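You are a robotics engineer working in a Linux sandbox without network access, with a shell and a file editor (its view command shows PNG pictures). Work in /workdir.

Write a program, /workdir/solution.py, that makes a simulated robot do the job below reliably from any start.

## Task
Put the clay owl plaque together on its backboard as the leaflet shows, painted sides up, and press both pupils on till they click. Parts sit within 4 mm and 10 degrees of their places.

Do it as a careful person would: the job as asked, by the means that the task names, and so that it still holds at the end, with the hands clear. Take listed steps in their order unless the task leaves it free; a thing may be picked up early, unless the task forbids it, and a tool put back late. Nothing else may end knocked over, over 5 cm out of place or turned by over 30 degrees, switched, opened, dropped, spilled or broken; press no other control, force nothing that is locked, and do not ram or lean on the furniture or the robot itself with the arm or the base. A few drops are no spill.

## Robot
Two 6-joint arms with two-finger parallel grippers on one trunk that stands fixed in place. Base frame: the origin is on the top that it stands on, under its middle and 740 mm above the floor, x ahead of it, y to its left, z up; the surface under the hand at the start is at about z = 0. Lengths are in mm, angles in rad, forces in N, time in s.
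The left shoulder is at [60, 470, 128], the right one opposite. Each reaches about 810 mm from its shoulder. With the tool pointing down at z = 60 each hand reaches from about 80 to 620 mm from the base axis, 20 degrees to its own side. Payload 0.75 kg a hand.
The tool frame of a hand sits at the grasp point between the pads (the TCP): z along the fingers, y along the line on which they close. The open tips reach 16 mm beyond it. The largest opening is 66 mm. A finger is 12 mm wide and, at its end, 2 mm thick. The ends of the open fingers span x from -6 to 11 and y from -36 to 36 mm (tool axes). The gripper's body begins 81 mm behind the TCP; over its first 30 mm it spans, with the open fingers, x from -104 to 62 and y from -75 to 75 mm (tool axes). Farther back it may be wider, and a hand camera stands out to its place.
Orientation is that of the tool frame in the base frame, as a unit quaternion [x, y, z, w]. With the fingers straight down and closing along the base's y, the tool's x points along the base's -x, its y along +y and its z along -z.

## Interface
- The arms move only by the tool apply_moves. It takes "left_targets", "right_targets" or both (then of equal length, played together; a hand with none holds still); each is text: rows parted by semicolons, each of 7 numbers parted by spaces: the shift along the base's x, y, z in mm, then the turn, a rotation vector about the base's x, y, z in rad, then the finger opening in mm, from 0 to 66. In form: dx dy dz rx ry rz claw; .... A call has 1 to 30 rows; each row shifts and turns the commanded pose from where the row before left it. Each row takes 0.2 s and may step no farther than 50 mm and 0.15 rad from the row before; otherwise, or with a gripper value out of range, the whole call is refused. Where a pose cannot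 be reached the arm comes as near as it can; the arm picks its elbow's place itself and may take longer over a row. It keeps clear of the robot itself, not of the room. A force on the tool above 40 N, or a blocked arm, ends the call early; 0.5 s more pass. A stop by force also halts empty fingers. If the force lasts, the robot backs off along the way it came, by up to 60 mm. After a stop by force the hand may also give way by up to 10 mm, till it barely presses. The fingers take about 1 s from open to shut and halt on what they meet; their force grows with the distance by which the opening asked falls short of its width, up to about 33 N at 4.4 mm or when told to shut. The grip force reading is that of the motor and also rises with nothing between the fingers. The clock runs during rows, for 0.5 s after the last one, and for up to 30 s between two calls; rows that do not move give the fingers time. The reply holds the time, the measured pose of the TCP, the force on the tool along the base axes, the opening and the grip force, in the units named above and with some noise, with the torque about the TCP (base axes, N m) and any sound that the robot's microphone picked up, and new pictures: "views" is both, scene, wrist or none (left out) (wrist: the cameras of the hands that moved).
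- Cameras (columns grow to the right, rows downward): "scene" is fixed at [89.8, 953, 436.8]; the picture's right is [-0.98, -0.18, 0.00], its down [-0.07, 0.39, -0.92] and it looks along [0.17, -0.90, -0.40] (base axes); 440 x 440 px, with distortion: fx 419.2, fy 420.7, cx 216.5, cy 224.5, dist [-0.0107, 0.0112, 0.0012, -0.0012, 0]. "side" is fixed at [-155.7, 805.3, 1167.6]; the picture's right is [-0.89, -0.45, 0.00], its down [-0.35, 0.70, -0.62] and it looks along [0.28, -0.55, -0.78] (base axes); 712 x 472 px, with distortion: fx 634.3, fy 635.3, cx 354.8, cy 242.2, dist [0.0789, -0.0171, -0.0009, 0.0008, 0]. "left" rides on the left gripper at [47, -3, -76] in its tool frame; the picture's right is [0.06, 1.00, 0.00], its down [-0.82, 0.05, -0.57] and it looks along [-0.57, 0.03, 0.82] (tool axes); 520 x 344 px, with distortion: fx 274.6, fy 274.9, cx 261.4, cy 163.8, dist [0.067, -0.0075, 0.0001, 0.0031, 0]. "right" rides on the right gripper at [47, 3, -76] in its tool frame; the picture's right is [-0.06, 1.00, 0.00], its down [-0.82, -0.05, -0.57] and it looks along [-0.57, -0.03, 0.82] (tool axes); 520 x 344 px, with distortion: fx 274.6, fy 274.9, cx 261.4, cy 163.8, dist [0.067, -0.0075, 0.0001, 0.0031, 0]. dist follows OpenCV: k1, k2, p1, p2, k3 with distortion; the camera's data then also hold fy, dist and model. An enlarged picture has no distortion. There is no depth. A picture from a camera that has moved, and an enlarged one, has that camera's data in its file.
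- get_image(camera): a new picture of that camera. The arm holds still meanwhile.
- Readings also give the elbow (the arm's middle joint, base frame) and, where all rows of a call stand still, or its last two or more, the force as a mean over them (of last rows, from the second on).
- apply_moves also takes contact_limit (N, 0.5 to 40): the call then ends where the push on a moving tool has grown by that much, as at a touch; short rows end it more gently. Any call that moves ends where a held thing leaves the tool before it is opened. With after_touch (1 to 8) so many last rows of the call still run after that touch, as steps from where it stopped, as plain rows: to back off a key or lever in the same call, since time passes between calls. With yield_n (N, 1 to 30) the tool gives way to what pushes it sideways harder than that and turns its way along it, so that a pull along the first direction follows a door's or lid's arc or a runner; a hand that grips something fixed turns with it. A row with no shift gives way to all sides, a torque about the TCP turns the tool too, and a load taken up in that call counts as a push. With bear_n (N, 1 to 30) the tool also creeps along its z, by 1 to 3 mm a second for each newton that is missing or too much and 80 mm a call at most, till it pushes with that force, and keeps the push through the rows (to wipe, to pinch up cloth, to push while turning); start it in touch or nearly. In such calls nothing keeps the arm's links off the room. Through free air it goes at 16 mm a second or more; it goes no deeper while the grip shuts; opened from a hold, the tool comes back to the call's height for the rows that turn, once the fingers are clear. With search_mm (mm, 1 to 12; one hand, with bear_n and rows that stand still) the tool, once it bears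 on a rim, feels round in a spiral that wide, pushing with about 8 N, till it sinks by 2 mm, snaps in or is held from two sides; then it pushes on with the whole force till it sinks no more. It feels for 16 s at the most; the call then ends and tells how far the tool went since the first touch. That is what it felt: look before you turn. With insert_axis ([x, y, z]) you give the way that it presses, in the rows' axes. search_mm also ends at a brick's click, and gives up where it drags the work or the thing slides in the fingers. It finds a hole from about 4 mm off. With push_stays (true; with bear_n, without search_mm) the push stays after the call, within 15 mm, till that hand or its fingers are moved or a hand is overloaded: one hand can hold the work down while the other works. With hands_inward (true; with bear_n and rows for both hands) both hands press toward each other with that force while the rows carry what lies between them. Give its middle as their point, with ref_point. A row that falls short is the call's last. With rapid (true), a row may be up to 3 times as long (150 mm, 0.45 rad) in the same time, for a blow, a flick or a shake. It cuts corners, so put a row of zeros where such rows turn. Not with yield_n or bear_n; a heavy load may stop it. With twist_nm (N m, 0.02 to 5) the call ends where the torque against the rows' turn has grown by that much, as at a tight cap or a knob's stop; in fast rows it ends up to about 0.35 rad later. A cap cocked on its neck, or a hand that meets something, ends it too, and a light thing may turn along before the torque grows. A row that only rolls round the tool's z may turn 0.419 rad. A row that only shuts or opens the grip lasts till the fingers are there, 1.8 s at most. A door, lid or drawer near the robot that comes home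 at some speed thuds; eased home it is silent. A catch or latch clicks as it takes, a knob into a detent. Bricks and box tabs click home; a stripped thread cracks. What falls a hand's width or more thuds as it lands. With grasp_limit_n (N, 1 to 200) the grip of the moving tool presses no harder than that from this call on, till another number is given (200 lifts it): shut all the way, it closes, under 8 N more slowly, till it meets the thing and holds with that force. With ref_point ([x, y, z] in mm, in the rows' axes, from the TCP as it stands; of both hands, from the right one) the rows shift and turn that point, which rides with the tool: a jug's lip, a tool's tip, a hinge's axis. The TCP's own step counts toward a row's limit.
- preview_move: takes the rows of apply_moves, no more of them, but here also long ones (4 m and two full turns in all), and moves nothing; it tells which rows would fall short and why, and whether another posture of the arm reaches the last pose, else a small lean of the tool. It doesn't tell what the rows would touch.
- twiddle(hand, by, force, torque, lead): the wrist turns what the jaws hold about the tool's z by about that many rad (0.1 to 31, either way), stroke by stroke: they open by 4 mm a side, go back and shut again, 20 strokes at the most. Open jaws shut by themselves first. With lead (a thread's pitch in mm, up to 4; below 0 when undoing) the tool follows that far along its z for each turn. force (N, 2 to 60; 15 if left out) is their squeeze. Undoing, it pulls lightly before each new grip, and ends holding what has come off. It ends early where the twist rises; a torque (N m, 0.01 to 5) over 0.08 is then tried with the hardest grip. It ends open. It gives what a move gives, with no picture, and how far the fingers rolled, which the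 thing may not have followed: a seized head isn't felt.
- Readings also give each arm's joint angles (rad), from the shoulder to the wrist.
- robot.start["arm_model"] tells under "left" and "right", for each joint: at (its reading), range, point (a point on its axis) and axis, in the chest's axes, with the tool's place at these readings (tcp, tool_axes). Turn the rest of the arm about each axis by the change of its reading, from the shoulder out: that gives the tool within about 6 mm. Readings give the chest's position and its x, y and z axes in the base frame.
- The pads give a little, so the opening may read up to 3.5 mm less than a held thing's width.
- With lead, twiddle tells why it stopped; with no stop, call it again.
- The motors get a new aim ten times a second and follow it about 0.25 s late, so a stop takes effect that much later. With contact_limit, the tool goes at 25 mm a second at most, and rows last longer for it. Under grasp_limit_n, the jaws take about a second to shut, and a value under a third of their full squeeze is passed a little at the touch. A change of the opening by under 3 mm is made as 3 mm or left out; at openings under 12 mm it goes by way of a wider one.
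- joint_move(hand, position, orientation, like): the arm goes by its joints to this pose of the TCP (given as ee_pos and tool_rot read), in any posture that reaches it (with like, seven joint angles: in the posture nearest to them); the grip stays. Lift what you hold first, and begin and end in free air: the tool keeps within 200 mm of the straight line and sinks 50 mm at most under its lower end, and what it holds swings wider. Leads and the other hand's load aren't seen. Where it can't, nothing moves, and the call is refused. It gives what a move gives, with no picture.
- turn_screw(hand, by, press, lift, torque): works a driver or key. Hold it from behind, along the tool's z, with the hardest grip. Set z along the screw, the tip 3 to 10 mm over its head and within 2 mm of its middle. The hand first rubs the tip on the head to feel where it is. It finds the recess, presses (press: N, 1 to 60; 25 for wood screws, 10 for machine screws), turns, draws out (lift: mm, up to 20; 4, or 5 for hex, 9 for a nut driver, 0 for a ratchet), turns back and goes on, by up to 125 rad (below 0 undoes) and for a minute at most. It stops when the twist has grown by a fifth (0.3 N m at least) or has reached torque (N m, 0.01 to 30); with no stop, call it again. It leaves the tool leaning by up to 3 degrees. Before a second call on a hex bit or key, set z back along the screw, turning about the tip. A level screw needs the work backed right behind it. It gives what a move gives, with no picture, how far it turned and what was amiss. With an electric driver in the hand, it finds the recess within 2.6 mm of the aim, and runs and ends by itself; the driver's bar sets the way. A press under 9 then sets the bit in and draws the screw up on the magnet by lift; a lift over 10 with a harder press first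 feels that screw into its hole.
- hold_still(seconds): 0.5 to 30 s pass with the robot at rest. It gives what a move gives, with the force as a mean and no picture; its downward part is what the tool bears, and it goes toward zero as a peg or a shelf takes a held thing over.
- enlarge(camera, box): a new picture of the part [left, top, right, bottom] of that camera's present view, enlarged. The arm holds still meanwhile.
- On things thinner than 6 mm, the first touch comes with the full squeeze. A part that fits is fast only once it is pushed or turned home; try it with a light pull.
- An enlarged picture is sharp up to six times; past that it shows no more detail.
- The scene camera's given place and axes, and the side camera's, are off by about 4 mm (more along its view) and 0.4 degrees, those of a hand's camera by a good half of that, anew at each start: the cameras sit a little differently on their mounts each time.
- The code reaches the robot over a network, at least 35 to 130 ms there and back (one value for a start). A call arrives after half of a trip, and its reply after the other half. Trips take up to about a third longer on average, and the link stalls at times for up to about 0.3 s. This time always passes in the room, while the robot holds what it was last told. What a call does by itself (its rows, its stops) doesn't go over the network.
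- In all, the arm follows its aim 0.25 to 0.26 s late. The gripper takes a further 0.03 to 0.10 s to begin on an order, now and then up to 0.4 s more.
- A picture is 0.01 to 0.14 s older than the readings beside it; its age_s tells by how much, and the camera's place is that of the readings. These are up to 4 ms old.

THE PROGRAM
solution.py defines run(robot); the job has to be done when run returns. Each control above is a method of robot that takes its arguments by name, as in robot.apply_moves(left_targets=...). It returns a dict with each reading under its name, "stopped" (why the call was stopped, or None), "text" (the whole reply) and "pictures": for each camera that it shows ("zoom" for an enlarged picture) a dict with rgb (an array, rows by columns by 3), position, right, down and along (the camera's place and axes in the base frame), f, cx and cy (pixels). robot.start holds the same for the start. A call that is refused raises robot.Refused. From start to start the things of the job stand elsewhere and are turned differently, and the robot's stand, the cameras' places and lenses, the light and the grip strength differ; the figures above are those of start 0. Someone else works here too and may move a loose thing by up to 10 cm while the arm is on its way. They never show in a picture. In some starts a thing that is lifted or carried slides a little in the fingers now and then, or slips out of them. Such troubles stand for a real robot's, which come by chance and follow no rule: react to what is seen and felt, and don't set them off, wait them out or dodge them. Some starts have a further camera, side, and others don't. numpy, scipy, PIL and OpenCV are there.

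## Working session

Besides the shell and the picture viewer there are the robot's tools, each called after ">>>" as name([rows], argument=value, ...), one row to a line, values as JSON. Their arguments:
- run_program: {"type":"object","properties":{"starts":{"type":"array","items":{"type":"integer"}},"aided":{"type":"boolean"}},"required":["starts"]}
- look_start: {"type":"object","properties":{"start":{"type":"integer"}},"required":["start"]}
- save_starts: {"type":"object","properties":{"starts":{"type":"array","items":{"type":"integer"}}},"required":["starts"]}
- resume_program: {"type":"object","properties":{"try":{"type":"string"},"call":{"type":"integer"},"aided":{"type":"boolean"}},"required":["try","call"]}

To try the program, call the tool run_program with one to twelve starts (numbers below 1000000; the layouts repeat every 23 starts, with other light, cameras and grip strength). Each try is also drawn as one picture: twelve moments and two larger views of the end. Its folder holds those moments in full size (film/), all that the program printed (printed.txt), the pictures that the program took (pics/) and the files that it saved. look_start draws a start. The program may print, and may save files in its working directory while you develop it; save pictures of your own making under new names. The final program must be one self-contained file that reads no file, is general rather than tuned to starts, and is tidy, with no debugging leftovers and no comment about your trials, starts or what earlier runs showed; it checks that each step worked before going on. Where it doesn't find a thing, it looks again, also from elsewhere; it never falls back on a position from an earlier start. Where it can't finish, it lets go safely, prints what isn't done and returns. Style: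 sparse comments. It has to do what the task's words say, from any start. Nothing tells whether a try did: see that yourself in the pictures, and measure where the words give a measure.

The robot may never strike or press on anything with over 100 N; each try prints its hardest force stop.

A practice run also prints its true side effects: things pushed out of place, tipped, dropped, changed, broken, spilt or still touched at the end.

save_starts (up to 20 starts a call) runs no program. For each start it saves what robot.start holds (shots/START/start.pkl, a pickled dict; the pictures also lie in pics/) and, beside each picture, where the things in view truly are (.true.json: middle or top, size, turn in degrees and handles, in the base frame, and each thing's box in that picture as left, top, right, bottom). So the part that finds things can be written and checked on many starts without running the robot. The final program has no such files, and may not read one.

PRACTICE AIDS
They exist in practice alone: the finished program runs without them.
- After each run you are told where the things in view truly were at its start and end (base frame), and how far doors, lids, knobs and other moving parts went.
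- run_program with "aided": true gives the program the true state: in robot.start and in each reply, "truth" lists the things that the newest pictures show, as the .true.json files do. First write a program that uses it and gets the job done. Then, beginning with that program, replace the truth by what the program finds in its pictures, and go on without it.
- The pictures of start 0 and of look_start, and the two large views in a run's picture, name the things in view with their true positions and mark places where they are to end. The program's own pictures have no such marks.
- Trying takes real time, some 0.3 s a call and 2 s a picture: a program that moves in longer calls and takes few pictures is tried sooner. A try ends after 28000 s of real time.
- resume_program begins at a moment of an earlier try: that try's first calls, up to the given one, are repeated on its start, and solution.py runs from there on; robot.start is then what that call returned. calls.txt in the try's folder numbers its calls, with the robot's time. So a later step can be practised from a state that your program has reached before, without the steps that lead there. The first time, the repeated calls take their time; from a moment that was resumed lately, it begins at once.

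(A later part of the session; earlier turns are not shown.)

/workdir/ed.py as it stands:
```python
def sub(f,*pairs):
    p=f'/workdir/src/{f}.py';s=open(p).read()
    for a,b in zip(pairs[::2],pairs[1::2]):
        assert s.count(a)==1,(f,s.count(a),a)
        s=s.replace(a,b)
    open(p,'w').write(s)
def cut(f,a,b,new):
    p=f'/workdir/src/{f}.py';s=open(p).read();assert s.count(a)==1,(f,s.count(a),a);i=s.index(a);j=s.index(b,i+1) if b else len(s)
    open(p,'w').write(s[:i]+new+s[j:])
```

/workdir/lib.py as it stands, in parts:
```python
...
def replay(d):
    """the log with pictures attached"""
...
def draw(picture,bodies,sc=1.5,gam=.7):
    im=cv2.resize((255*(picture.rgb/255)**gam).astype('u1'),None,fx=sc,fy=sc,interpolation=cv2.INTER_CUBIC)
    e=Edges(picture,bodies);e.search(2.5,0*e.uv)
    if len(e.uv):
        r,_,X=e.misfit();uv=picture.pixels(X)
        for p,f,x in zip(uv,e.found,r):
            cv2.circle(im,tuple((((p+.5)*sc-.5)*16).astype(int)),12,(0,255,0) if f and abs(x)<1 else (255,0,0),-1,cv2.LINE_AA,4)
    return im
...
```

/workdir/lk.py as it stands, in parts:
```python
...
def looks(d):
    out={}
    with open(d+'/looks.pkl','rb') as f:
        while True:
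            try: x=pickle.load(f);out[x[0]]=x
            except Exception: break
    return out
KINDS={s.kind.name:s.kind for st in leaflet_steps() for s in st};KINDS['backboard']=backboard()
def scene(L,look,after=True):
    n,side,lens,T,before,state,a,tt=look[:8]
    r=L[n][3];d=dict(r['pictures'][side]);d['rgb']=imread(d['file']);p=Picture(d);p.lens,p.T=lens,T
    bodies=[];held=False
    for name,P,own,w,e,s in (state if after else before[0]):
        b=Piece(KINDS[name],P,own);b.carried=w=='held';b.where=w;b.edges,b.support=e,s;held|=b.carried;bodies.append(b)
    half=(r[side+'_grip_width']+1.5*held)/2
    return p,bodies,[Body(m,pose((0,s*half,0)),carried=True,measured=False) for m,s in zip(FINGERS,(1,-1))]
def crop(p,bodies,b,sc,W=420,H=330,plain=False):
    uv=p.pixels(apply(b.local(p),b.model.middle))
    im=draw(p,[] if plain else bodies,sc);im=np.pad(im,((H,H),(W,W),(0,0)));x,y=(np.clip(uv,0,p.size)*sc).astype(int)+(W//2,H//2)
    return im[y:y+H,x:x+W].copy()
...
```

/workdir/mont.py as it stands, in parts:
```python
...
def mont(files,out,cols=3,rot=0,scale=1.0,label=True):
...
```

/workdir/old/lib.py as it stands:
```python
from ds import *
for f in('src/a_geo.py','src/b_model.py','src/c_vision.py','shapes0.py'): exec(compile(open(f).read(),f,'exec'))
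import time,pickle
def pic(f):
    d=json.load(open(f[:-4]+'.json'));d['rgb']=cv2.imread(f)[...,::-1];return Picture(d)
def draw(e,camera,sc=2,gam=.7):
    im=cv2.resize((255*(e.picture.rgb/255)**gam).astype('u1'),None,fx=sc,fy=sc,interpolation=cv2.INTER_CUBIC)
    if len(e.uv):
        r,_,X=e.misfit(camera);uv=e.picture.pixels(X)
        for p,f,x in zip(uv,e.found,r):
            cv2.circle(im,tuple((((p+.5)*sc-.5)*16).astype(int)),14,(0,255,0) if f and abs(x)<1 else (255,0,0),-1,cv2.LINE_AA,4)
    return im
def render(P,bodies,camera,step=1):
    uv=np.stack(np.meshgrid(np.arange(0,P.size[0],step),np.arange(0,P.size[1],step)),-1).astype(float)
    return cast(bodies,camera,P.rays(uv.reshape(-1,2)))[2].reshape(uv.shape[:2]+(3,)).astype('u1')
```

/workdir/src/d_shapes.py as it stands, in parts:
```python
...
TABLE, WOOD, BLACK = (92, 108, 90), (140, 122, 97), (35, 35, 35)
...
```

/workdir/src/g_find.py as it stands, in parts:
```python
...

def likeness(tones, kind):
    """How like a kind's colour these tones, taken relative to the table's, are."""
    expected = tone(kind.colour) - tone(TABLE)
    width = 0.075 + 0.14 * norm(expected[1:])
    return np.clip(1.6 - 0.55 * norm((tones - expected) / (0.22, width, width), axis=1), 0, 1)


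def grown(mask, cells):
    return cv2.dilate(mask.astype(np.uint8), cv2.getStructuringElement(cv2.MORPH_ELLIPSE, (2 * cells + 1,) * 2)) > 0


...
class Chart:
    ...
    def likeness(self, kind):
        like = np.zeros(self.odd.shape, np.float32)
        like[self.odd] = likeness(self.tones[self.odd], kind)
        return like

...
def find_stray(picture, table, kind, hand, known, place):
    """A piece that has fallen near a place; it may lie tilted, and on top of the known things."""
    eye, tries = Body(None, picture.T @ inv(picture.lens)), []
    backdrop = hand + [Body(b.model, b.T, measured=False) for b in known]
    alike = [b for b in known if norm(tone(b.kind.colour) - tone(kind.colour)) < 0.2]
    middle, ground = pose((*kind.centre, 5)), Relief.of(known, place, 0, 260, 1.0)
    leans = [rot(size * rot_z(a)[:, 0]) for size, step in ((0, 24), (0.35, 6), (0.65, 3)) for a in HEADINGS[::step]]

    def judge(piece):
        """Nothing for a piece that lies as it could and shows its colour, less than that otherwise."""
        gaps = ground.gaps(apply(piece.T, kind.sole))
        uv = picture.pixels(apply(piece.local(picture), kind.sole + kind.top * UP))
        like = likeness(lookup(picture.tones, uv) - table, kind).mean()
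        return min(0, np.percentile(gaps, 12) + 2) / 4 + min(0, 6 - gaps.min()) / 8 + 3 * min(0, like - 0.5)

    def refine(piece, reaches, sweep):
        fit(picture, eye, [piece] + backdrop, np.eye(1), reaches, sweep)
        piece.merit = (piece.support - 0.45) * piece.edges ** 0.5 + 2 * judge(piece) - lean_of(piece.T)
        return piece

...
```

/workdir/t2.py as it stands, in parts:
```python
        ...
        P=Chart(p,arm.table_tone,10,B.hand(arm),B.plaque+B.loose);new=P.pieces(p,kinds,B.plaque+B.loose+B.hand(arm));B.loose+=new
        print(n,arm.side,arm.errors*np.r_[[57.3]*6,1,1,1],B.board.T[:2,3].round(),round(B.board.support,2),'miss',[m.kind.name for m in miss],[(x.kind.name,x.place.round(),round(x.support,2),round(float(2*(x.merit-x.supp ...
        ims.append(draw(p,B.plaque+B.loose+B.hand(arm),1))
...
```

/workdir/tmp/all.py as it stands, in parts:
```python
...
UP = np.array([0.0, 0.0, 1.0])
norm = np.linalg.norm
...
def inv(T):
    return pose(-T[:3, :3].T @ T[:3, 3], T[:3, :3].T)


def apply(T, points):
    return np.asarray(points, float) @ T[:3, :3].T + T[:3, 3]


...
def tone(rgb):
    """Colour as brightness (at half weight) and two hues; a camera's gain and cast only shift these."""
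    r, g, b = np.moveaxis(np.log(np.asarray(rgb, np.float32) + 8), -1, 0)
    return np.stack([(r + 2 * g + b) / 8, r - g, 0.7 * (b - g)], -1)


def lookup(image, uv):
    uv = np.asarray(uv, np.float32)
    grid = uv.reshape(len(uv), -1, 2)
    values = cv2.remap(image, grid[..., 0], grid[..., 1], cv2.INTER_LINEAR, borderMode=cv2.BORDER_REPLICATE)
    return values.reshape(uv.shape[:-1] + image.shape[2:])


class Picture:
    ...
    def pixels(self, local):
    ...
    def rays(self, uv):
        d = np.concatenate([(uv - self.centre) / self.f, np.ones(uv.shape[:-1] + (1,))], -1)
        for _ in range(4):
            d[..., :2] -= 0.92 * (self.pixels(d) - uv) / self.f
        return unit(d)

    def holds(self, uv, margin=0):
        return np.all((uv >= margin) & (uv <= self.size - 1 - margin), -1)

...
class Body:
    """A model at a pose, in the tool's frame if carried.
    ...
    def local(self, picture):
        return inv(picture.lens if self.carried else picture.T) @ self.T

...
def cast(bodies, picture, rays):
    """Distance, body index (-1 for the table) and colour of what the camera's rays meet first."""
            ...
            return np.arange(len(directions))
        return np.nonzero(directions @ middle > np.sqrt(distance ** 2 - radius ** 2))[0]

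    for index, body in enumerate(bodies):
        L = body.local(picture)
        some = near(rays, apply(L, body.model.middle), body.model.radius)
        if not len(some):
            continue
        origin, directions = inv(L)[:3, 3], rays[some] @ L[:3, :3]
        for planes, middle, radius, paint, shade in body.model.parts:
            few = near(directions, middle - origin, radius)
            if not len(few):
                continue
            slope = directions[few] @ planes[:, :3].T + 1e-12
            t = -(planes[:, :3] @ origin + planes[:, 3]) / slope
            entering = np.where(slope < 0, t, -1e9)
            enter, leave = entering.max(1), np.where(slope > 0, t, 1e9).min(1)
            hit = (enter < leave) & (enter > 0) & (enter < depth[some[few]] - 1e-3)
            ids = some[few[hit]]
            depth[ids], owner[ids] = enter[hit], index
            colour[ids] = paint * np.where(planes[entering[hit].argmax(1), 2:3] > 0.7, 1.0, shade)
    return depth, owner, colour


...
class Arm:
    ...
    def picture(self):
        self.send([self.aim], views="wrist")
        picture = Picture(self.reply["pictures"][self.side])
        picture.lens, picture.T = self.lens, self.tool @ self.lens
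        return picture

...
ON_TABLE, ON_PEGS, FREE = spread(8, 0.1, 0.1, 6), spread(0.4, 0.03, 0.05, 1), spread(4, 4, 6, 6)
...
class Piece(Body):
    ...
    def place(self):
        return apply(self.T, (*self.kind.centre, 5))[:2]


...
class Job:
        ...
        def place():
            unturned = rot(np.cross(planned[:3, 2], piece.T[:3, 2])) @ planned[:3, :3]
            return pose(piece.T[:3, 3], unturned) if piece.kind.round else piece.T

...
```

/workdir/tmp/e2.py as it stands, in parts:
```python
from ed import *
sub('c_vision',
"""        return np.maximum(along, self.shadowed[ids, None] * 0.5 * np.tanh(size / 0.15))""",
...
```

```bash
cd /workdir && sed -n 300,560p src/i_job.py; cat t13.py
```

```text
        self.approach(arm, raised(T, 5) @ inv(arm.held.T), TIP[None], 3)
        self.sink(arm, raised(T, 0.5) @ inv(arm.held.T), 4)
        T = arm.tool @ arm.held.T
        self.let_go(arm, flat(*T[:2, 3], yaw_of(T)), ON_TABLE)
        self.lift(arm, 35)

    def adopt(self, seat, piece):
        """Counts a piece as mounted if it was just seen to lie on this seat."""
        T = self.seat_pose(seat)
        miss = between(flat(*T[:2, 3], yaw_of(piece.T if piece.kind.round else T), T[2, 3]), piece.T)
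        say("  seated", (miss * [1, 1, 1, 57, 57, 57]).round(1), piece.edges, round(piece.support, 2))
        if piece in self.bench.loose and piece.seen(0.55, 15) and all(abs(miss) < spread(2.8, 3 + seat.snaps, 7, 9)):
            piece.T, piece.own = flat(*piece.T[:2, 3], yaw_of(piece.T), T[2, 3]), ON_PEGS
            self.bench.loose.remove(piece)
            self.bench.mounted.append(piece)
            seat.piece, self.fallen = piece, None
        return bool(seat.piece)

    def insert(self, arm, seat, place):
        """Threads the held piece onto its pegs and lowers it as far as the fingers can go along."""
        piece = arm.held

        def tool_for(z):
            tool = raised(place(), z - place()[2, 3]) @ inv(piece.T)
            if arm.strain(tool, self.room.wall) > 0.03:
                raise Setback("held like this, it can't be set on")
            return tool

        for _ in range(3):
            self.go(arm, tool_for(HOVER))
            self.check_board(arm)
            if norm(between(arm.tool, tool_for(HOVER)) / spread(15, 15, 10, 10)) < 1:
                break
        for offset in (0, 0, 1.2, -1.2):
            if (arm.tool @ piece.T)[2, 3] > seat.tips + 25:
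                arm.steer(tool_for(seat.tips + 20))
            arm.steer(tool_for(seat.tips + 9))
            self.check_board(arm)
            aside = pose(offset * rot_z(heading_of(arm.tool))[:, 0])
            if self.approach(arm, aside @ tool_for(seat.tips + 0.5), apply(piece.T, piece.kind.sockets), 0.8) < 1.8:
                T = place()
                drop = self.planner.drop(inv(piece.T), piece.width, T, self.planner.relief(T[:3, 3], 0.8))
                level = min(T[2, 3] + drop, seat.tips - 4)
                free = self.sink(arm, aside @ tool_for(level + 0.3), 9)
                say("  sunk", free, "drop", round(drop, 1), (between(T, arm.tool @ piece.T) * [1, 1, 1, 57, 57, 57]).round(1), arm.push)
                self.check_hold(arm)
                if (arm.tool @ piece.T)[2, 3] < max(level + 1.5, seat.tips - 5):
                    return
            self.lift(arm, seat.tips + 14 - (arm.tool @ piece.T)[2, 3])
        raise Setback("it won't go on its pegs")

    def mount(self, arm, seat):
        piece = arm.held
        piece.tries, piece.clicks_before = piece.tries + 1, self.clicks()
        relief = self.planner.relief(self.seat_pose(seat)[:3, 3], 0.8)
        cost, T = self.planner.seating(arm, piece.kind, inv(piece.T), piece.width, self.seat_pose(seat), relief)
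        if cost == NEVER:
            raise Setback("held like this, it can't be set on")
        turn, self.attempt = inv(self.seat_pose(seat)) @ T, (arm, T @ inv(piece.T))
        self.insert(arm, seat, lambda: self.seat_pose(seat) @ turn)
        self.fallen, self.attempt = (piece.kind, T[:2, 3]), None
        self.let_go(arm, self.seat_pose(seat) @ turn, spread(1.5, 3, 3, 3))
        self.lift(arm, HOVER + 12 - T[2, 3])
        arm.grip(WIDE)
        self.look(arm, 6)
        if self.adopt(seat, piece):
            return
        for arm, vantage in self.planner.vantages(T[:2, 3])[:2]:
            self.discard(piece)
            arm.claw = WIDE
            self.go(arm, vantage)
            self.check_board(arm)
            piece.T = self.seat_pose(seat) @ turn
            self.bench.loose.append(piece)
            self.look(arm, 6)
            if self.adopt(seat, piece):
                return
        self.discard(piece)
        raise Setback("it doesn't sit on its pegs")

    def clicks(self):
        return sum(arm.clicks for arm in self.arms)

    def done(self, seat):
        return bool(seat.piece) and (not seat.snaps or self.clicks() > seat.piece.clicks_before)

    def press(self, seat):
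        """Pushes on a pupil, with the fingertips a little apart, till it clicks."""
        pupil = seat.piece
        arm, tool = self.planner.pressing(pupil)
        before, arm.claw, self.attempt = pupil.T[:3, 3], WIDE, (arm, tool)
        self.go(arm, tool @ STANDOFF)
        self.check_board(arm)
        if pupil.edges >= 15 and pupil.support < 0.45:
            self.bench.mounted.remove(pupil)
            seat.piece, self.fallen = None, (pupil.kind, pupil.place)
            raise Setback("it has come off")
        arm.grip(7)
        arm.glide(arm.leg(arm.tool, raised(pose(pupil.T[:3, 3] - before) @ tool, 16), 16))
        self.check_board(arm)
        tool = pose(pupil.T[:3, 3] - before) @ tool
        if self.approach(arm, raised(tool, 5), TIP[None], 0.8) > 1.8:
            raise Setback("the hand won't settle over it")
        self.sink(arm, raised(tool, -2), 4)
        pupil.presses += 1
        # A slow push may meet the robot's force stop early, as that counts the joints' friction too.
        for force in [2] * 16 if pupil.presses == 1 else [10, min(12 + 3 * pupil.presses, 26)]:
            say("  dome", between(tool, arm.tool)[:3].round(1), arm.reply[arm.side + "_mean force"], arm.opening)
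            if not self.done(seat) and norm(between(tool, arm.tool)[:3]) < 5:
                arm.bear(force)
        self.lift(arm, 30)
        if not self.done(seat):
            raise Setback("it hasn't clicked")

    def drag(self, piece):
        """Slides a piece that the fingers can't get round to where they can."""
        cost, way = self.planner.shift(piece)
        options = [o for o in self.planner.touches(piece, piece.T) if o[0] + cost < NEVER
                   and self.planner.posture(o[1], [pose(way) @ o[2]]) < NEVER]
        if not options:
            return False
        _, arm, tool = options[0]
        say("drag", piece.kind.name, cost, way, options[0][0], lean_of(tool @ DOWN))
        before, arm.claw, self.attempt = piece.place, WIDE, (arm, tool)
        self.go(arm, tool @ STANDOFF)
        self.look(arm, 36)
        if piece not in self.bench.loose or norm(piece.place - before) > 12:
            raise Setback("it isn't where it was")
        tool = flat(*piece.place - before) @ tool
        arm.grip(0)
        arm.glide(arm.leg(arm.tool, raised(tool, 16), 16))
        self.approach(arm, raised(tool, 3), TIP[None], 3)
        arm.wipe(way, 3)
        self.lift(arm, 50)
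        arm.grip(WIDE)
        self.bench.loose.remove(piece)
        self.scan(arm, self.look(arm, 16))
        self.room.forget(before, 90)
        return True

    def fetch(self, seat):
        """Takes up a piece for this seat, or else moves one to where it can be taken as needed."""
        if self.fallen:
            self.hunt(*self.fallen)
        self.search(collections.Counter([seat.kind]), 8)
        T, pieces = self.seat_pose(seat), [p for p in self.bench.loose if p.kind is seat.kind]
        if not pieces:
            self.fallen = self.fallen or (seat.kind, self.bench.board.place)
            raise Setback("it can't be found")
        strays = [p for p in pieces if p.own is FREE]
        if any(self.adopt(seat, p) for p in strays):
            return
        plans = [self.planner.choose(p, T) for p in strays or pieces]
        cost, piece, grasp, opening, spot = min(plans, key=lambda p: p.cost + norm(p.piece.place - T[:2, 3]) / 200)
        if cost > 24 and self.drag(piece):
            return
        if cost == NEVER:
            self.discard(piece)
            raise Setback("it can't be reached")
        say(seat.kind.name, round(cost, 1), grasp.arm.side, "tilt", round(grasp.tilt / DEG), "open", opening,
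            "relay" if spot is not None else "")
        self.take(piece, grasp, opening)
        if spot is not None:
            self.set_down(grasp.arm, spot)

    def put_aside(self, arm):
        """Sets the held piece on a free part of the table, leaning if the arm can't turn it level."""
        piece, here, options = arm.held, arm.tool[:2, 3], []
        for S, lean in itertools.product(self.planner.clearings(piece), (0, 0.3, -0.3, 0.6, -0.6)):
            T = S @ pose(R=rot(lean * inv(piece.T)[:3, 1]))
            T = raised(T, -apply(T, piece.model.corners)[:, 2].min())
            cost = self.planner.setting(arm, inv(piece.T), 0, T, None) + 2 * lean_of(T @ inv(piece.T) @ DOWN) ** 2
            options.append((cost + 12 * abs(lean) + norm(T[:2, 3] - here) / 100, T))
        cost, T = min(options, key=lambda o: o[0], default=(NEVER, None))
        if cost == NEVER:
            raise Setback("there is no place to set it down")
        self.set_down(arm, T)

    def recover(self):
        """Gets the hand clear after a setback; a piece that has failed twice to go on is put aside."""
        arm = self.active
        arm.send([arm.aim])
        if arm.held and arm.opening < arm.held.width - 8:
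            self.fallen = arm.held.kind, (arm.tool @ arm.held.T @ pose(arm.held.model.middle))[:2, 3]
            self.room.forget(self.fallen[1], 140)
            say("  dropped", arm.held.kind.name, arm.tool[:3, 3].round())
            arm.held = None
        if not arm.held:
            arm.grip(max(arm.opening + 6, arm.claw))
        self.lift(arm, np.clip(100 - arm.tool[2, 3], 0, 45))
        if self.board_lost:
            self.meet_board(next(a for a in (arm, *self.arms) if not a.held), 2)
            self.board_lost = False
        if arm.held and arm.held.tries % 2 == 0:
            self.put_aside(arm)

    def insist(self, what, step, done, tries):
        """Repeats a step till something is done."""
        trouble, reason = False, "it took too many attempts"
        for _ in range(tries):
            try:
                if trouble:
                    self.recover()
                    trouble = False
                if not done():
                    step()
                if done():
                    return
            except (Setback, Halted) as error:
                say("  SETBACK", error)
                self.planner.failed += [self.attempt] if self.attempt else []
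                trouble, reason, self.attempt = True, error, None
        raise Setback(f"{what}: {reason}")

    def survey(self):
        for arm in self.arms:
            if not any(o[0] is arm for o in self.outlooks):
                self.meet_board(arm)
                self.map_outlooks(arm, arm.picture())
        self.view(self.arms[1], aimed(330, -320, 230, -PI / 2, -0.3))
        self.search(self.due(), 30)
        self.surveyed = True

    def advance(self, seat):
        holder = next((arm for arm in self.arms if arm.held), None)
        if seat.piece:
            self.press(seat)
        elif holder:
            self.mount(holder, seat)
        else:
            self.fetch(seat)

    def fill(self, seat):
        self.insist(seat.kind.name, lambda: self.advance(seat), lambda: self.done(seat), 20)

    def assemble(self):
        self.insist("the first look round", self.survey, lambda: self.surveyed, 6)
        for seat in self.seats:
            self.fill(seat)

    def withdraw(self):
        for arm in self.arms:
            if arm.held:
                self.put_aside(arm)
        self.park(self.arms)


def run(robot):
    job = Job(robot)
    try:
        job.assemble()
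    except Setback as error:
        print("Stopped at", error)
    job.insist("clearing the hands", job.withdraw, lambda: all(a.parked and not a.held for a in job.arms), 5)
    left = [seat.kind.name for seat in job.seats if not job.done(seat)]
    print("Not done: " + ", ".join(left) if left else "The owl is put together and both pupils have clicked.")
from lk import *
import re
say=print;ims=[];out={}
for d,ns in(('021_start1',(65,67,303,305,307)),('021_start6',(261,264)),('021_start7',(257,355,358,493,495,553,555)),('021_start8',(61,124,186,322,325,383,385,387))):
    L=replay('runs/'+d);K=looks('runs/'+d);H={}
    for l in open(f'runs/{d}/say.txt'):
        m=re.match(r'(\d+)\s+hunt (.*) \[(.*)\]',l)
        if m: H[int(m[1])]=m[2],np.array(m[3].split(),float)
    for n in ns:
        name,place=H[max(k for k in H if k<n)];kind=KINDS[name]
        p,bs,f=scene(L,K[n]);bs=[b for b in bs if not(b.own is not None and np.allclose(b.own,FREE))]
        t=time.time();print(d,n,name,end=' ');s=find_stray(p,K[n][7],kind,f,bs,place);print('     ',bool(s),round(time.time()-t)) if time.time()-t>25 or not s else 0
        if s: out[d,n]=(name,s.T,[(b.kind.name,b.T,b.where) for b in bs])
        if s and s.support<.9: ims.append(crop(p,[s]+f+[Body(b.model,b.T,measured=False) for b in bs],s,2))
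pickle.dump(out,open('tmp/strays.pkl','wb'))
mont(ims,'tmp/a.png',4)
```

View /workdir/tmp/a.png

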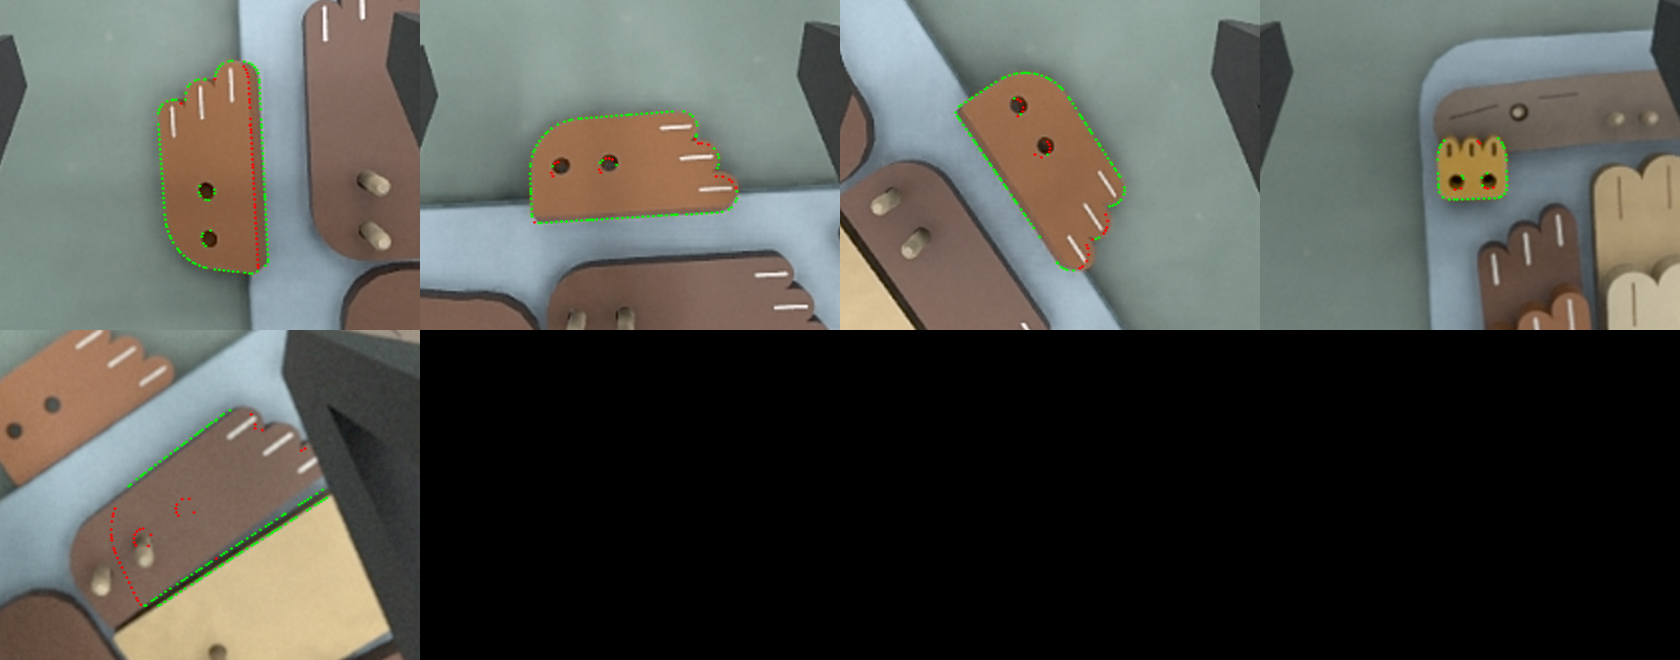

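```bash
cd /workdir && cat lk.py st.py hd.py fl.py pc.py; ls runs | tail -20
```

```text
# lk.py RUN name scale calls... : crops round a piece in logged looks, current models
from lib import *
def looks(d):
    out={}
    with open(d+'/looks.pkl','rb') as f:
        while True:
            try: x=pickle.load(f);out[x[0]]=x
            except Exception: break
    return out
KINDS={s.kind.name:s.kind for st in leaflet_steps() for s in st};KINDS['backboard']=backboard()
def scene(L,look,after=True):
    n,side,lens,T,before,state,a,tt=look[:8]
    r=L[n][3];d=dict(r['pictures'][side]);d['rgb']=imread(d['file']);p=Picture(d);p.lens,p.T=lens,T
    bodies=[];held=False
    for name,P,own,w,e,s in (state if after else before[0]):
        b=Piece(KINDS[name],P,own);b.carried=w=='held';b.where=w;b.edges,b.support=e,s;held|=b.carried;bodies.append(b)
    half=(r[side+'_grip_width']+1.5*held)/2
    return p,bodies,[Body(m,pose((0,s*half,0)),carried=True,measured=False) for m,s in zip(FINGERS,(1,-1))]
def crop(p,bodies,b,sc,W=420,H=330,plain=False):
    uv=p.pixels(apply(b.local(p),b.model.middle))
    im=draw(p,[] if plain else bodies,sc);im=np.pad(im,((H,H),(W,W),(0,0)));x,y=(np.clip(uv,0,p.size)*sc).astype(int)+(W//2,H//2)
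    return im[y:y+H,x:x+W].copy()
if __name__=='__main__':
    d=sys.argv[1];L=replay(d);K=looks(d);ims=[];sc=float(sys.argv[3])
    for n in sys.argv[4:]:
        p,bs,f=scene(L,K[int(n)]);c=[b for b in bs if b.kind.name.startswith(sys.argv[2])]
        b=min(c,key=lambda b:norm(b.local(p)[:3,3]))
        ims+=[crop(p,bs+f,b,sc,plain=True),crop(p,bs+f,b,sc)]
    mont(ims,'tmp/a.png',4)
# summary of runs: only what is out of the ordinary
import sys,re,numpy as np
for d in sys.argv[1:]:
    print('##',d);seat='';tries=0;out=[];prev=None
    def put(l):
        global prev
        k=re.sub(r'^\d+','',l)
        if k!=prev: print('  ',l[:130])
        prev=k
    for l in open(d+'/say.txt'):
        l=' '.join(l.split());n=l.split()[0] if l else ''
        if '== seat' in l: seat=' '.join(l.split()[4:-2]);tries=0;continue
        m=re.match(r'(\d+) (hold|seated|sunk \w+ drop \S+) \[(.*)\] (\S+) ?([\d.]*)',l)
        if m:
            v=np.array(m[3].split(),float);nv=np.linalg.norm
            if m[2]=='hold' and (nv(v[:3])>2 or nv(v[3:])>6 or float(m[5])<0.75): put(f'{l} {seat}')
            if m[2]=='seated' and (nv(v[:2])>1.7 or abs(v[2])>(3 if seat=='pupil' else 1.6) or nv(v[3:5])>3 or float(m[5])<0.65): put(f'{l} {seat}')
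            if m[2][:4]=='sunk':
                tries+=1
                if 'False' in l and v[2]-float(m[2].split()[-1])>3: put(f'{l} {seat}')
        elif re.search('SETBACK|dropped|drag|stray|Traceback|Error|hunt|pulse|adopt|tumble',l): put(f'{l[:90]} | {seat}')
import sys;sys.path.insert(0,'src')
from kin import *
for d in sys.argv[1:]:
    print(d,[(n,r['heard']) for n,name,kw,r,t in loadlog(d) if r.get('heard')])
# fl.py RUN scale calls... : whole pictures with the fitted edges
from lk import *
d=sys.argv[1];L=replay(d);K=looks(d);ims=[]
for n in sys.argv[3:]:
    p,bs,f=scene(L,K[int(n)]);ims.append(draw(p,bs+f,float(sys.argv[2])))
mont(ims,'tmp/a.png',2 if float(sys.argv[2])>1.1 else 3)
# pc.py cols scale RUN:call... : plain pictures at or after these calls
from lib import *
ims=[];C={}
for a in sys.argv[3:]:
    d,n=a.split(':');L=C.setdefault(d,None) or replay('runs/'+d);C[d]=L
    e=next(e for e in L[int(n):] if e[3]['pictures']);im=imread(list(e[3]['pictures'].values())[0]['file']);s=float(sys.argv[2])
    im=cv2.resize((255*(im/255)**.75).astype('u1'),None,fx=s,fy=s,interpolation=cv2.INTER_AREA if s<1 else cv2.INTER_CUBIC);cv2.putText(im,f'{d} {e[0]}',(4,14),0,.45,(255,255,0));ims.append(im)
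mont(ims,'tmp/a.png',int(sys.argv[1]))
012_start1
013_start1
013_start2
014_start1
014_start3
015_start1
016_start11
016_start3
017_start11
017_start3
018_start11
019_start11
020_start0
020_start2
020_start4
020_start5
021_start1
021_start6
021_start7
021_start8
```

```bash
cd /workdir && sed -i 's/^say=print;/import lib;lib.say=print;/' t13.py && time python3 t13.py 2>&1 | sed 's/np.float64//g; s/array//g'
```

```text
021_start1 65 long left wing   stray? (([296.,  20.]), 14, 1, 185, 0.99, 0.0)
021_start1 67 long left wing   stray? (([296.,  20.]), 14, 5, 164, 0.98, 0.0)
021_start1 303 medium right wing   stray? (([ 350., -121.]), 9, 26, 170, 0.75, 0.0)
021_start1 305 medium right wing   stray? (([ 351., -121.]), 9, 13, 135, 0.85, 0.0)
021_start1 307 medium right wing   stray? (([ 351., -120.]), 9, 11, 138, 0.83, -0.08)
021_start6 261 medium right wing   stray? (([371., -67.]), 14, 0, 132, 0.99, 0.0)
021_start6 264 medium right wing   stray? (([371., -67.]), 15, 1, 88, 0.99, 0.0)
021_start7 257 medium left wing   stray? (([233.,   9.]), 24, 0, 148, 0.97, 0.0)
021_start7 355 medium breast piece   stray? (([250., -57.]), 24, 0, 166, 0.98, 0.0)
021_start7 358 medium breast piece   stray? (([250., -57.]), 24, 0, 167, 0.95, 0.0)
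021_start7 493 foot   stray? (([ 206., -136.]), 25, 2, 47, 0.87, 0.0)
021_start7 495 foot   stray? (([ 206., -136.]), 24, 6, 52, 0.94, 0.0)
021_start7 553 face   stray? (([ 339., -115.]), 33, 37, 246, 0.57, 0.0)
      False 4
021_start7 555 face   stray? (([ 339., -115.]), 33, 37, 243, 0.56, 0.0)
      False 5
021_start8 61 long left wing   stray? (([261.,  26.]), 14, 0, 166, 0.99, 0.0)
021_start8 124 long right wing   stray? (([ 309., -146.]), 14, 0, 158, 0.99, 0.0)
021_start8 186 long breast piece   stray? (([273.,  -9.]), 24, 0, 221, 0.99, 0.0)
021_start8 322 medium left wing   stray? (([317.,  51.]), 9, 26, 173, 0.99, 0.0)
021_start8 325 medium left wing   stray? (([317.,  51.]), 8, 25, 179, 0.98, 0.0)
021_start8 383 medium right wing   stray? (([ 333., -175.]), 1, 3, 113, 0.99, 0.0)
021_start8 385 medium right wing   stray? (([ 310., -117.]), 38, 37, 169, 0.73, 0.0)
021_start8 387 medium right wing   stray? (([ 333., -175.]), 6, 7, 99, 0.98, -1.6)
      False 4
real	1m36.534s
user	1m36.080s
sys	0m1.140s
```

```bash
cd /workdir && cat > t14.py <<'E'
from lk import *
import lib,re
lib.say=print
ims=[]
for d,n,name,place in(('021_start7',553,'face',(339,-115)),('021_start7',555,'face',(339,-115)),('021_start1',303,'medium right wing',(350,-121))):
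    L=replay('runs/'+d);K=looks('runs/'+d);kind=KINDS[name]
    p,bs,f=scene(L,K[n]);bs=[b for b in bs if not(b.own is not None and np.allclose(b.own,FREE))]
    got=[];seen=Body.seen;Body.seen=lambda s,*a:True
    s=find_stray(p,K[n][7],kind,f,bs,np.array(place,float));Body.seen=seen
    ims.append(crop(p,[s]+f+[Body(b.model,b.T,measured=False) for b in bs],s,2,520,420))
mont(ims,'tmp/a.png',3)
E
python3 t14.py
```

```text
  stray? (array([ 339., -115.]), 33, 37, 246, 0.57, 0.0)
  stray? (array([ 339., -115.]), 33, 37, 243, 0.56, 0.0)
  stray? (array([ 350., -121.]), 9, 26, 170, 0.75, 0.0)
```

View /workdir/tmp/a.png

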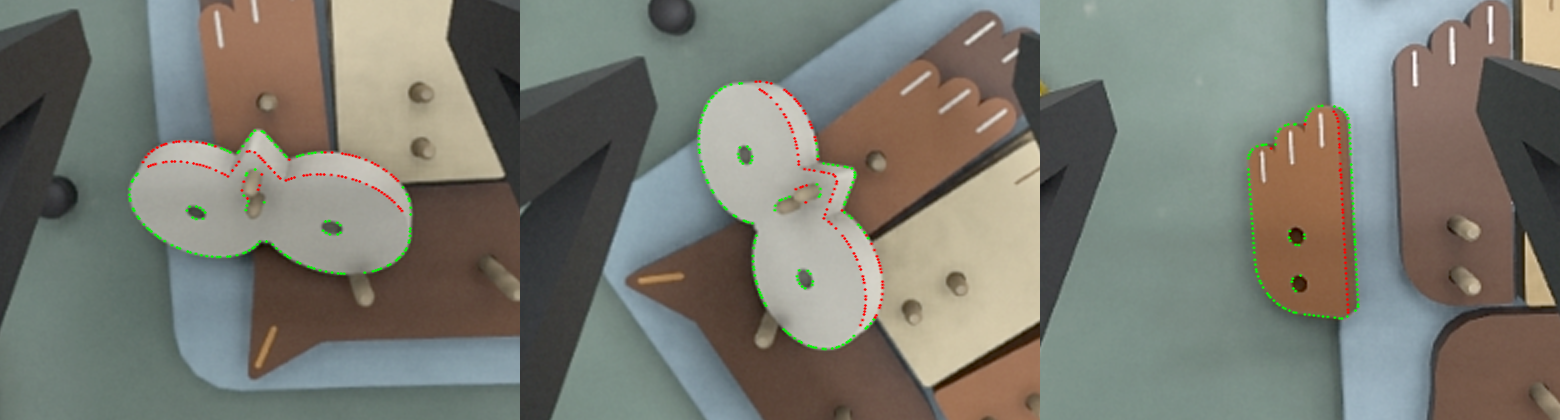

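```bash
cd /workdir && cat > tmp/e1.py <<'E'
from ed import *
sub('c_vision','''            colour[ids] = paint * np.where(planes[entering[hit].argmax(1), 2:3] > 0.7, 1.0, shade)
''','''            normals = planes[entering[hit].argmax(1), :3]
            lit = np.maximum(normals[:, 2] > 0.7, np.minimum((normals @ up - normals[:, 2]) / 0.4, 1))
            colour[ids] = np.outer(shade + (1 - shade) * lit, paint)
''','''        origin, directions = inv(L)[:3, 3], rays[some] @ L[:3, :3]
''','''        origin, directions, up = inv(L)[:3, 3], rays[some] @ L[:3, :3], (picture.T @ L)[2, :3]
''')
cut('g_find','def likeness(tones, kind)','def grown','''def mismatch(tones, colour):
    """How unlike a colour these tones, taken relative to the table's, are."""
    expected = tone(colour) - tone(TABLE)
    width = 0.075 + 0.14 * norm(expected[..., 1:], axis=-1, keepdims=True)
    return norm((tones - expected) / np.where((True, False, False), 0.22, width), axis=-1)


def likeness(tones, colour):
    return np.clip(1.6 - 0.55 * mismatch(tones, colour), 0, 1)


''')
sub('g_find','likeness(self.tones[self.odd], kind)','likeness(self.tones[self.odd], kind.colour)')
cut('g_find','''    def judge(piece):''','''    def refine''','''    pixels = np.moveaxis(np.mgrid[:picture.size[0]:3, :picture.size[1]:3], 0, -1).reshape(-1, 2)
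    _, owner, colours = cast(backdrop, picture, picture.rays(pixels))
    tones, shape = lookup(picture.tones, pixels[:, None])[:, 0] - table, (picture.size + 2) // 3
    plain, like = (owner < 0) | (owner >= len(hand)), likeness(tones, kind.colour)
    gain = np.clip(mismatch(tones, colours) - mismatch(tones, kind.colour), -2, 2)

    def judge(piece):
        """Nothing for a piece that lies as it could and explains the colours there, less than that otherwise."""
        gaps = ground.gaps(apply(piece.T, kind.sole))
        uv = picture.pixels(apply(piece.local(picture), kind.sole + kind.top * UP))
        ids = (uv[picture.holds(uv, 2)] / 3).round().astype(int) @ (shape[1], 1)
        ids = ids[plain[ids]]
        if len(ids) < 0.4 * len(uv):
            return -5
        return np.minimum(0, [(np.percentile(gaps, 12) + 2) / 4, (6 - gaps.min()) / 8,
                              3 * (like[ids].mean() - 0.5), gain[ids].mean() + 0.1]).sum()

''')
sub('g_find','''HEADINGS[::step]]

    pixels''','''HEADINGS[::step]]
    pixels''')
E
PYTHONPATH=. python3 tmp/e1.py && time python3 t13.py 2>&1 | sed 's/np.float64//g; s/array//g'
```

```text
021_start1 65 long left wing   stray? (([296.,  20.]), 14, 1, 184, 0.99, 0.0)
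021_start1 67 long left wing   stray? (([296.,  20.]), 14, 4, 165, 0.98, 0.0)
021_start1 303 medium right wing   stray? (([ 350., -121.]), 9, 26, 123, 1.0, 0.0)
021_start1 305 medium right wing   stray? (([ 350., -121.]), 9, 26, 125, 0.99, 0.0)
021_start1 307 medium right wing   stray? (([ 350., -121.]), 9, 26, 134, 1.0, 0.0)
021_start6 261 medium right wing   stray? (([371., -67.]), 14, 0, 132, 0.99, 0.0)
021_start6 264 medium right wing   stray? (([371., -67.]), 15, 1, 88, 0.99, 0.0)
021_start7 257 medium left wing   stray? (([233.,   9.]), 24, 0, 147, 0.97, 0.0)
021_start7 355 medium breast piece   stray? (([250., -57.]), 24, 0, 166, 0.98, 0.0)
021_start7 358 medium breast piece   stray? (([250., -57.]), 24, 0, 167, 0.95, 0.0)
021_start7 493 foot   stray? (([ 206., -136.]), 25, 2, 47, 0.87, 0.0)
021_start7 495 foot   stray? (([ 207., -135.]), 24, 12, 62, 0.92, 0.0)
021_start7 553 face   stray? (([ 339., -115.]), 33, 37, 172, 0.98, 0.0)
021_start7 555 face   stray? (([ 339., -115.]), 33, 37, 170, 1.0, 0.0)
021_start8 61 long left wing   stray? (([261.,  26.]), 14, 0, 166, 0.99, 0.0)
021_start8 124 long right wing   stray? (([ 309., -146.]), 14, 0, 157, 0.99, 0.0)
021_start8 186 long breast piece   stray? (([273.,  -9.]), 24, 0, 221, 0.99, 0.0)
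021_start8 322 medium left wing   stray? (([317.,  51.]), 9, 26, 128, 1.0, 0.0)
021_start8 325 medium left wing   stray? (([317.,  51.]), 8, 26, 137, 1.0, 0.0)
021_start8 383 medium right wing   stray? (([ 333., -175.]), 1, 3, 114, 0.99, 0.0)
021_start8 385 medium right wing   stray? (([ 333., -175.]), 2, 6, 116, 0.98, -1.53)
      False 4
021_start8 387 medium right wing   stray? (([ 330., -173.]), 30, 42, 136, 0.69, 0.0)
real	1m35.738s
user	1m37.453s
sys	0m1.128s
```

```bash
cd /workdir && cat > t14.py <<'E'
from lk import *
d='021_start8';L=replay('runs/'+d);K=looks('runs/'+d);ims=[]
for n in (383,385,387):
    p,bs,f=scene(L,K[n]);print(n,[(b.kind.name,b.place.round(),b.where,b.edges,round(b.support,2)) for b in bs if norm(b.place-(333,-175))<90])
    ims.append(draw(p,bs+f,1.0))
mont(ims,'tmp/a.png',3)
E
python3 t14.py; grep -n -A14 '^37[0-9].*SETBACK' runs/021_start8/say.txt | cut -c1-170
```

```text
383 [('long right wing', array([ 318., -112.]), 'mounted', 130, 0.99), ('short breast piece', array([ 385., -233.]), 'loose', 111, 0.77)]
385 [('long right wing', array([ 318., -112.]), 'mounted', 86, 0.94), ('short breast piece', array([ 385., -233.]), 'loose', 98, 0.78), ('medium right wing', array([ 333., -176.]), 'loose', 83, 1.0)]
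387 [('long right wing', array([ 318., -112.]), 'mounted', 91, 0.95), ('short breast piece', array([ 385., -233.]), 'loose', 74, 0.89), ('medium right wing', array([ 333., -176.]), 'loose', 92, 1.0)]
231:378   SETBACK forced drop
232-379   dropped medium right wing [ 335. -138.  101.]
233-381   hunt medium right wing [ 334. -139.]
234-383   look r []
235-383   found medium right wing [ 333. -176.] 0.97 1.35
236-383   stray? [(array([ 303., -113.]), np.float64(14.0), 1, np.int64(124), np.float64(0.62)), (array([ 303., -113.]), np.float64(14.0), 1, np.int64(124), np.float64(0.
237-383   hunt medium right wing [ 334. -139.]
238-385   look r [('head', 204, 0.78)]
239-385   stray? [(array([340.,  -2.]), np.float64(23.0), 9, np.int64(52), np.float64(0.67)), (array([ 303., -110.]), np.float64(3.0), 0, np.int64(0), np.float64(0.0))]
240-385   hunt medium right wing [ 334. -139.]
241-387   look r []
242-387   stray? [(array([333.,  -4.]), np.float64(27.0), 14, np.int64(52), np.float64(0.85)), (array([ 303., -113.]), np.float64(15.0), 1, np.int64(72), np.float64(0.62)
243-387   seated [ -37.   102.8    3.4  -20.8    1.9 -168.5] 52 0.85
244-387 medium right wing 0.9 right tilt 10 open 60.0 
245-389   lost sight of medium right wing 52
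```

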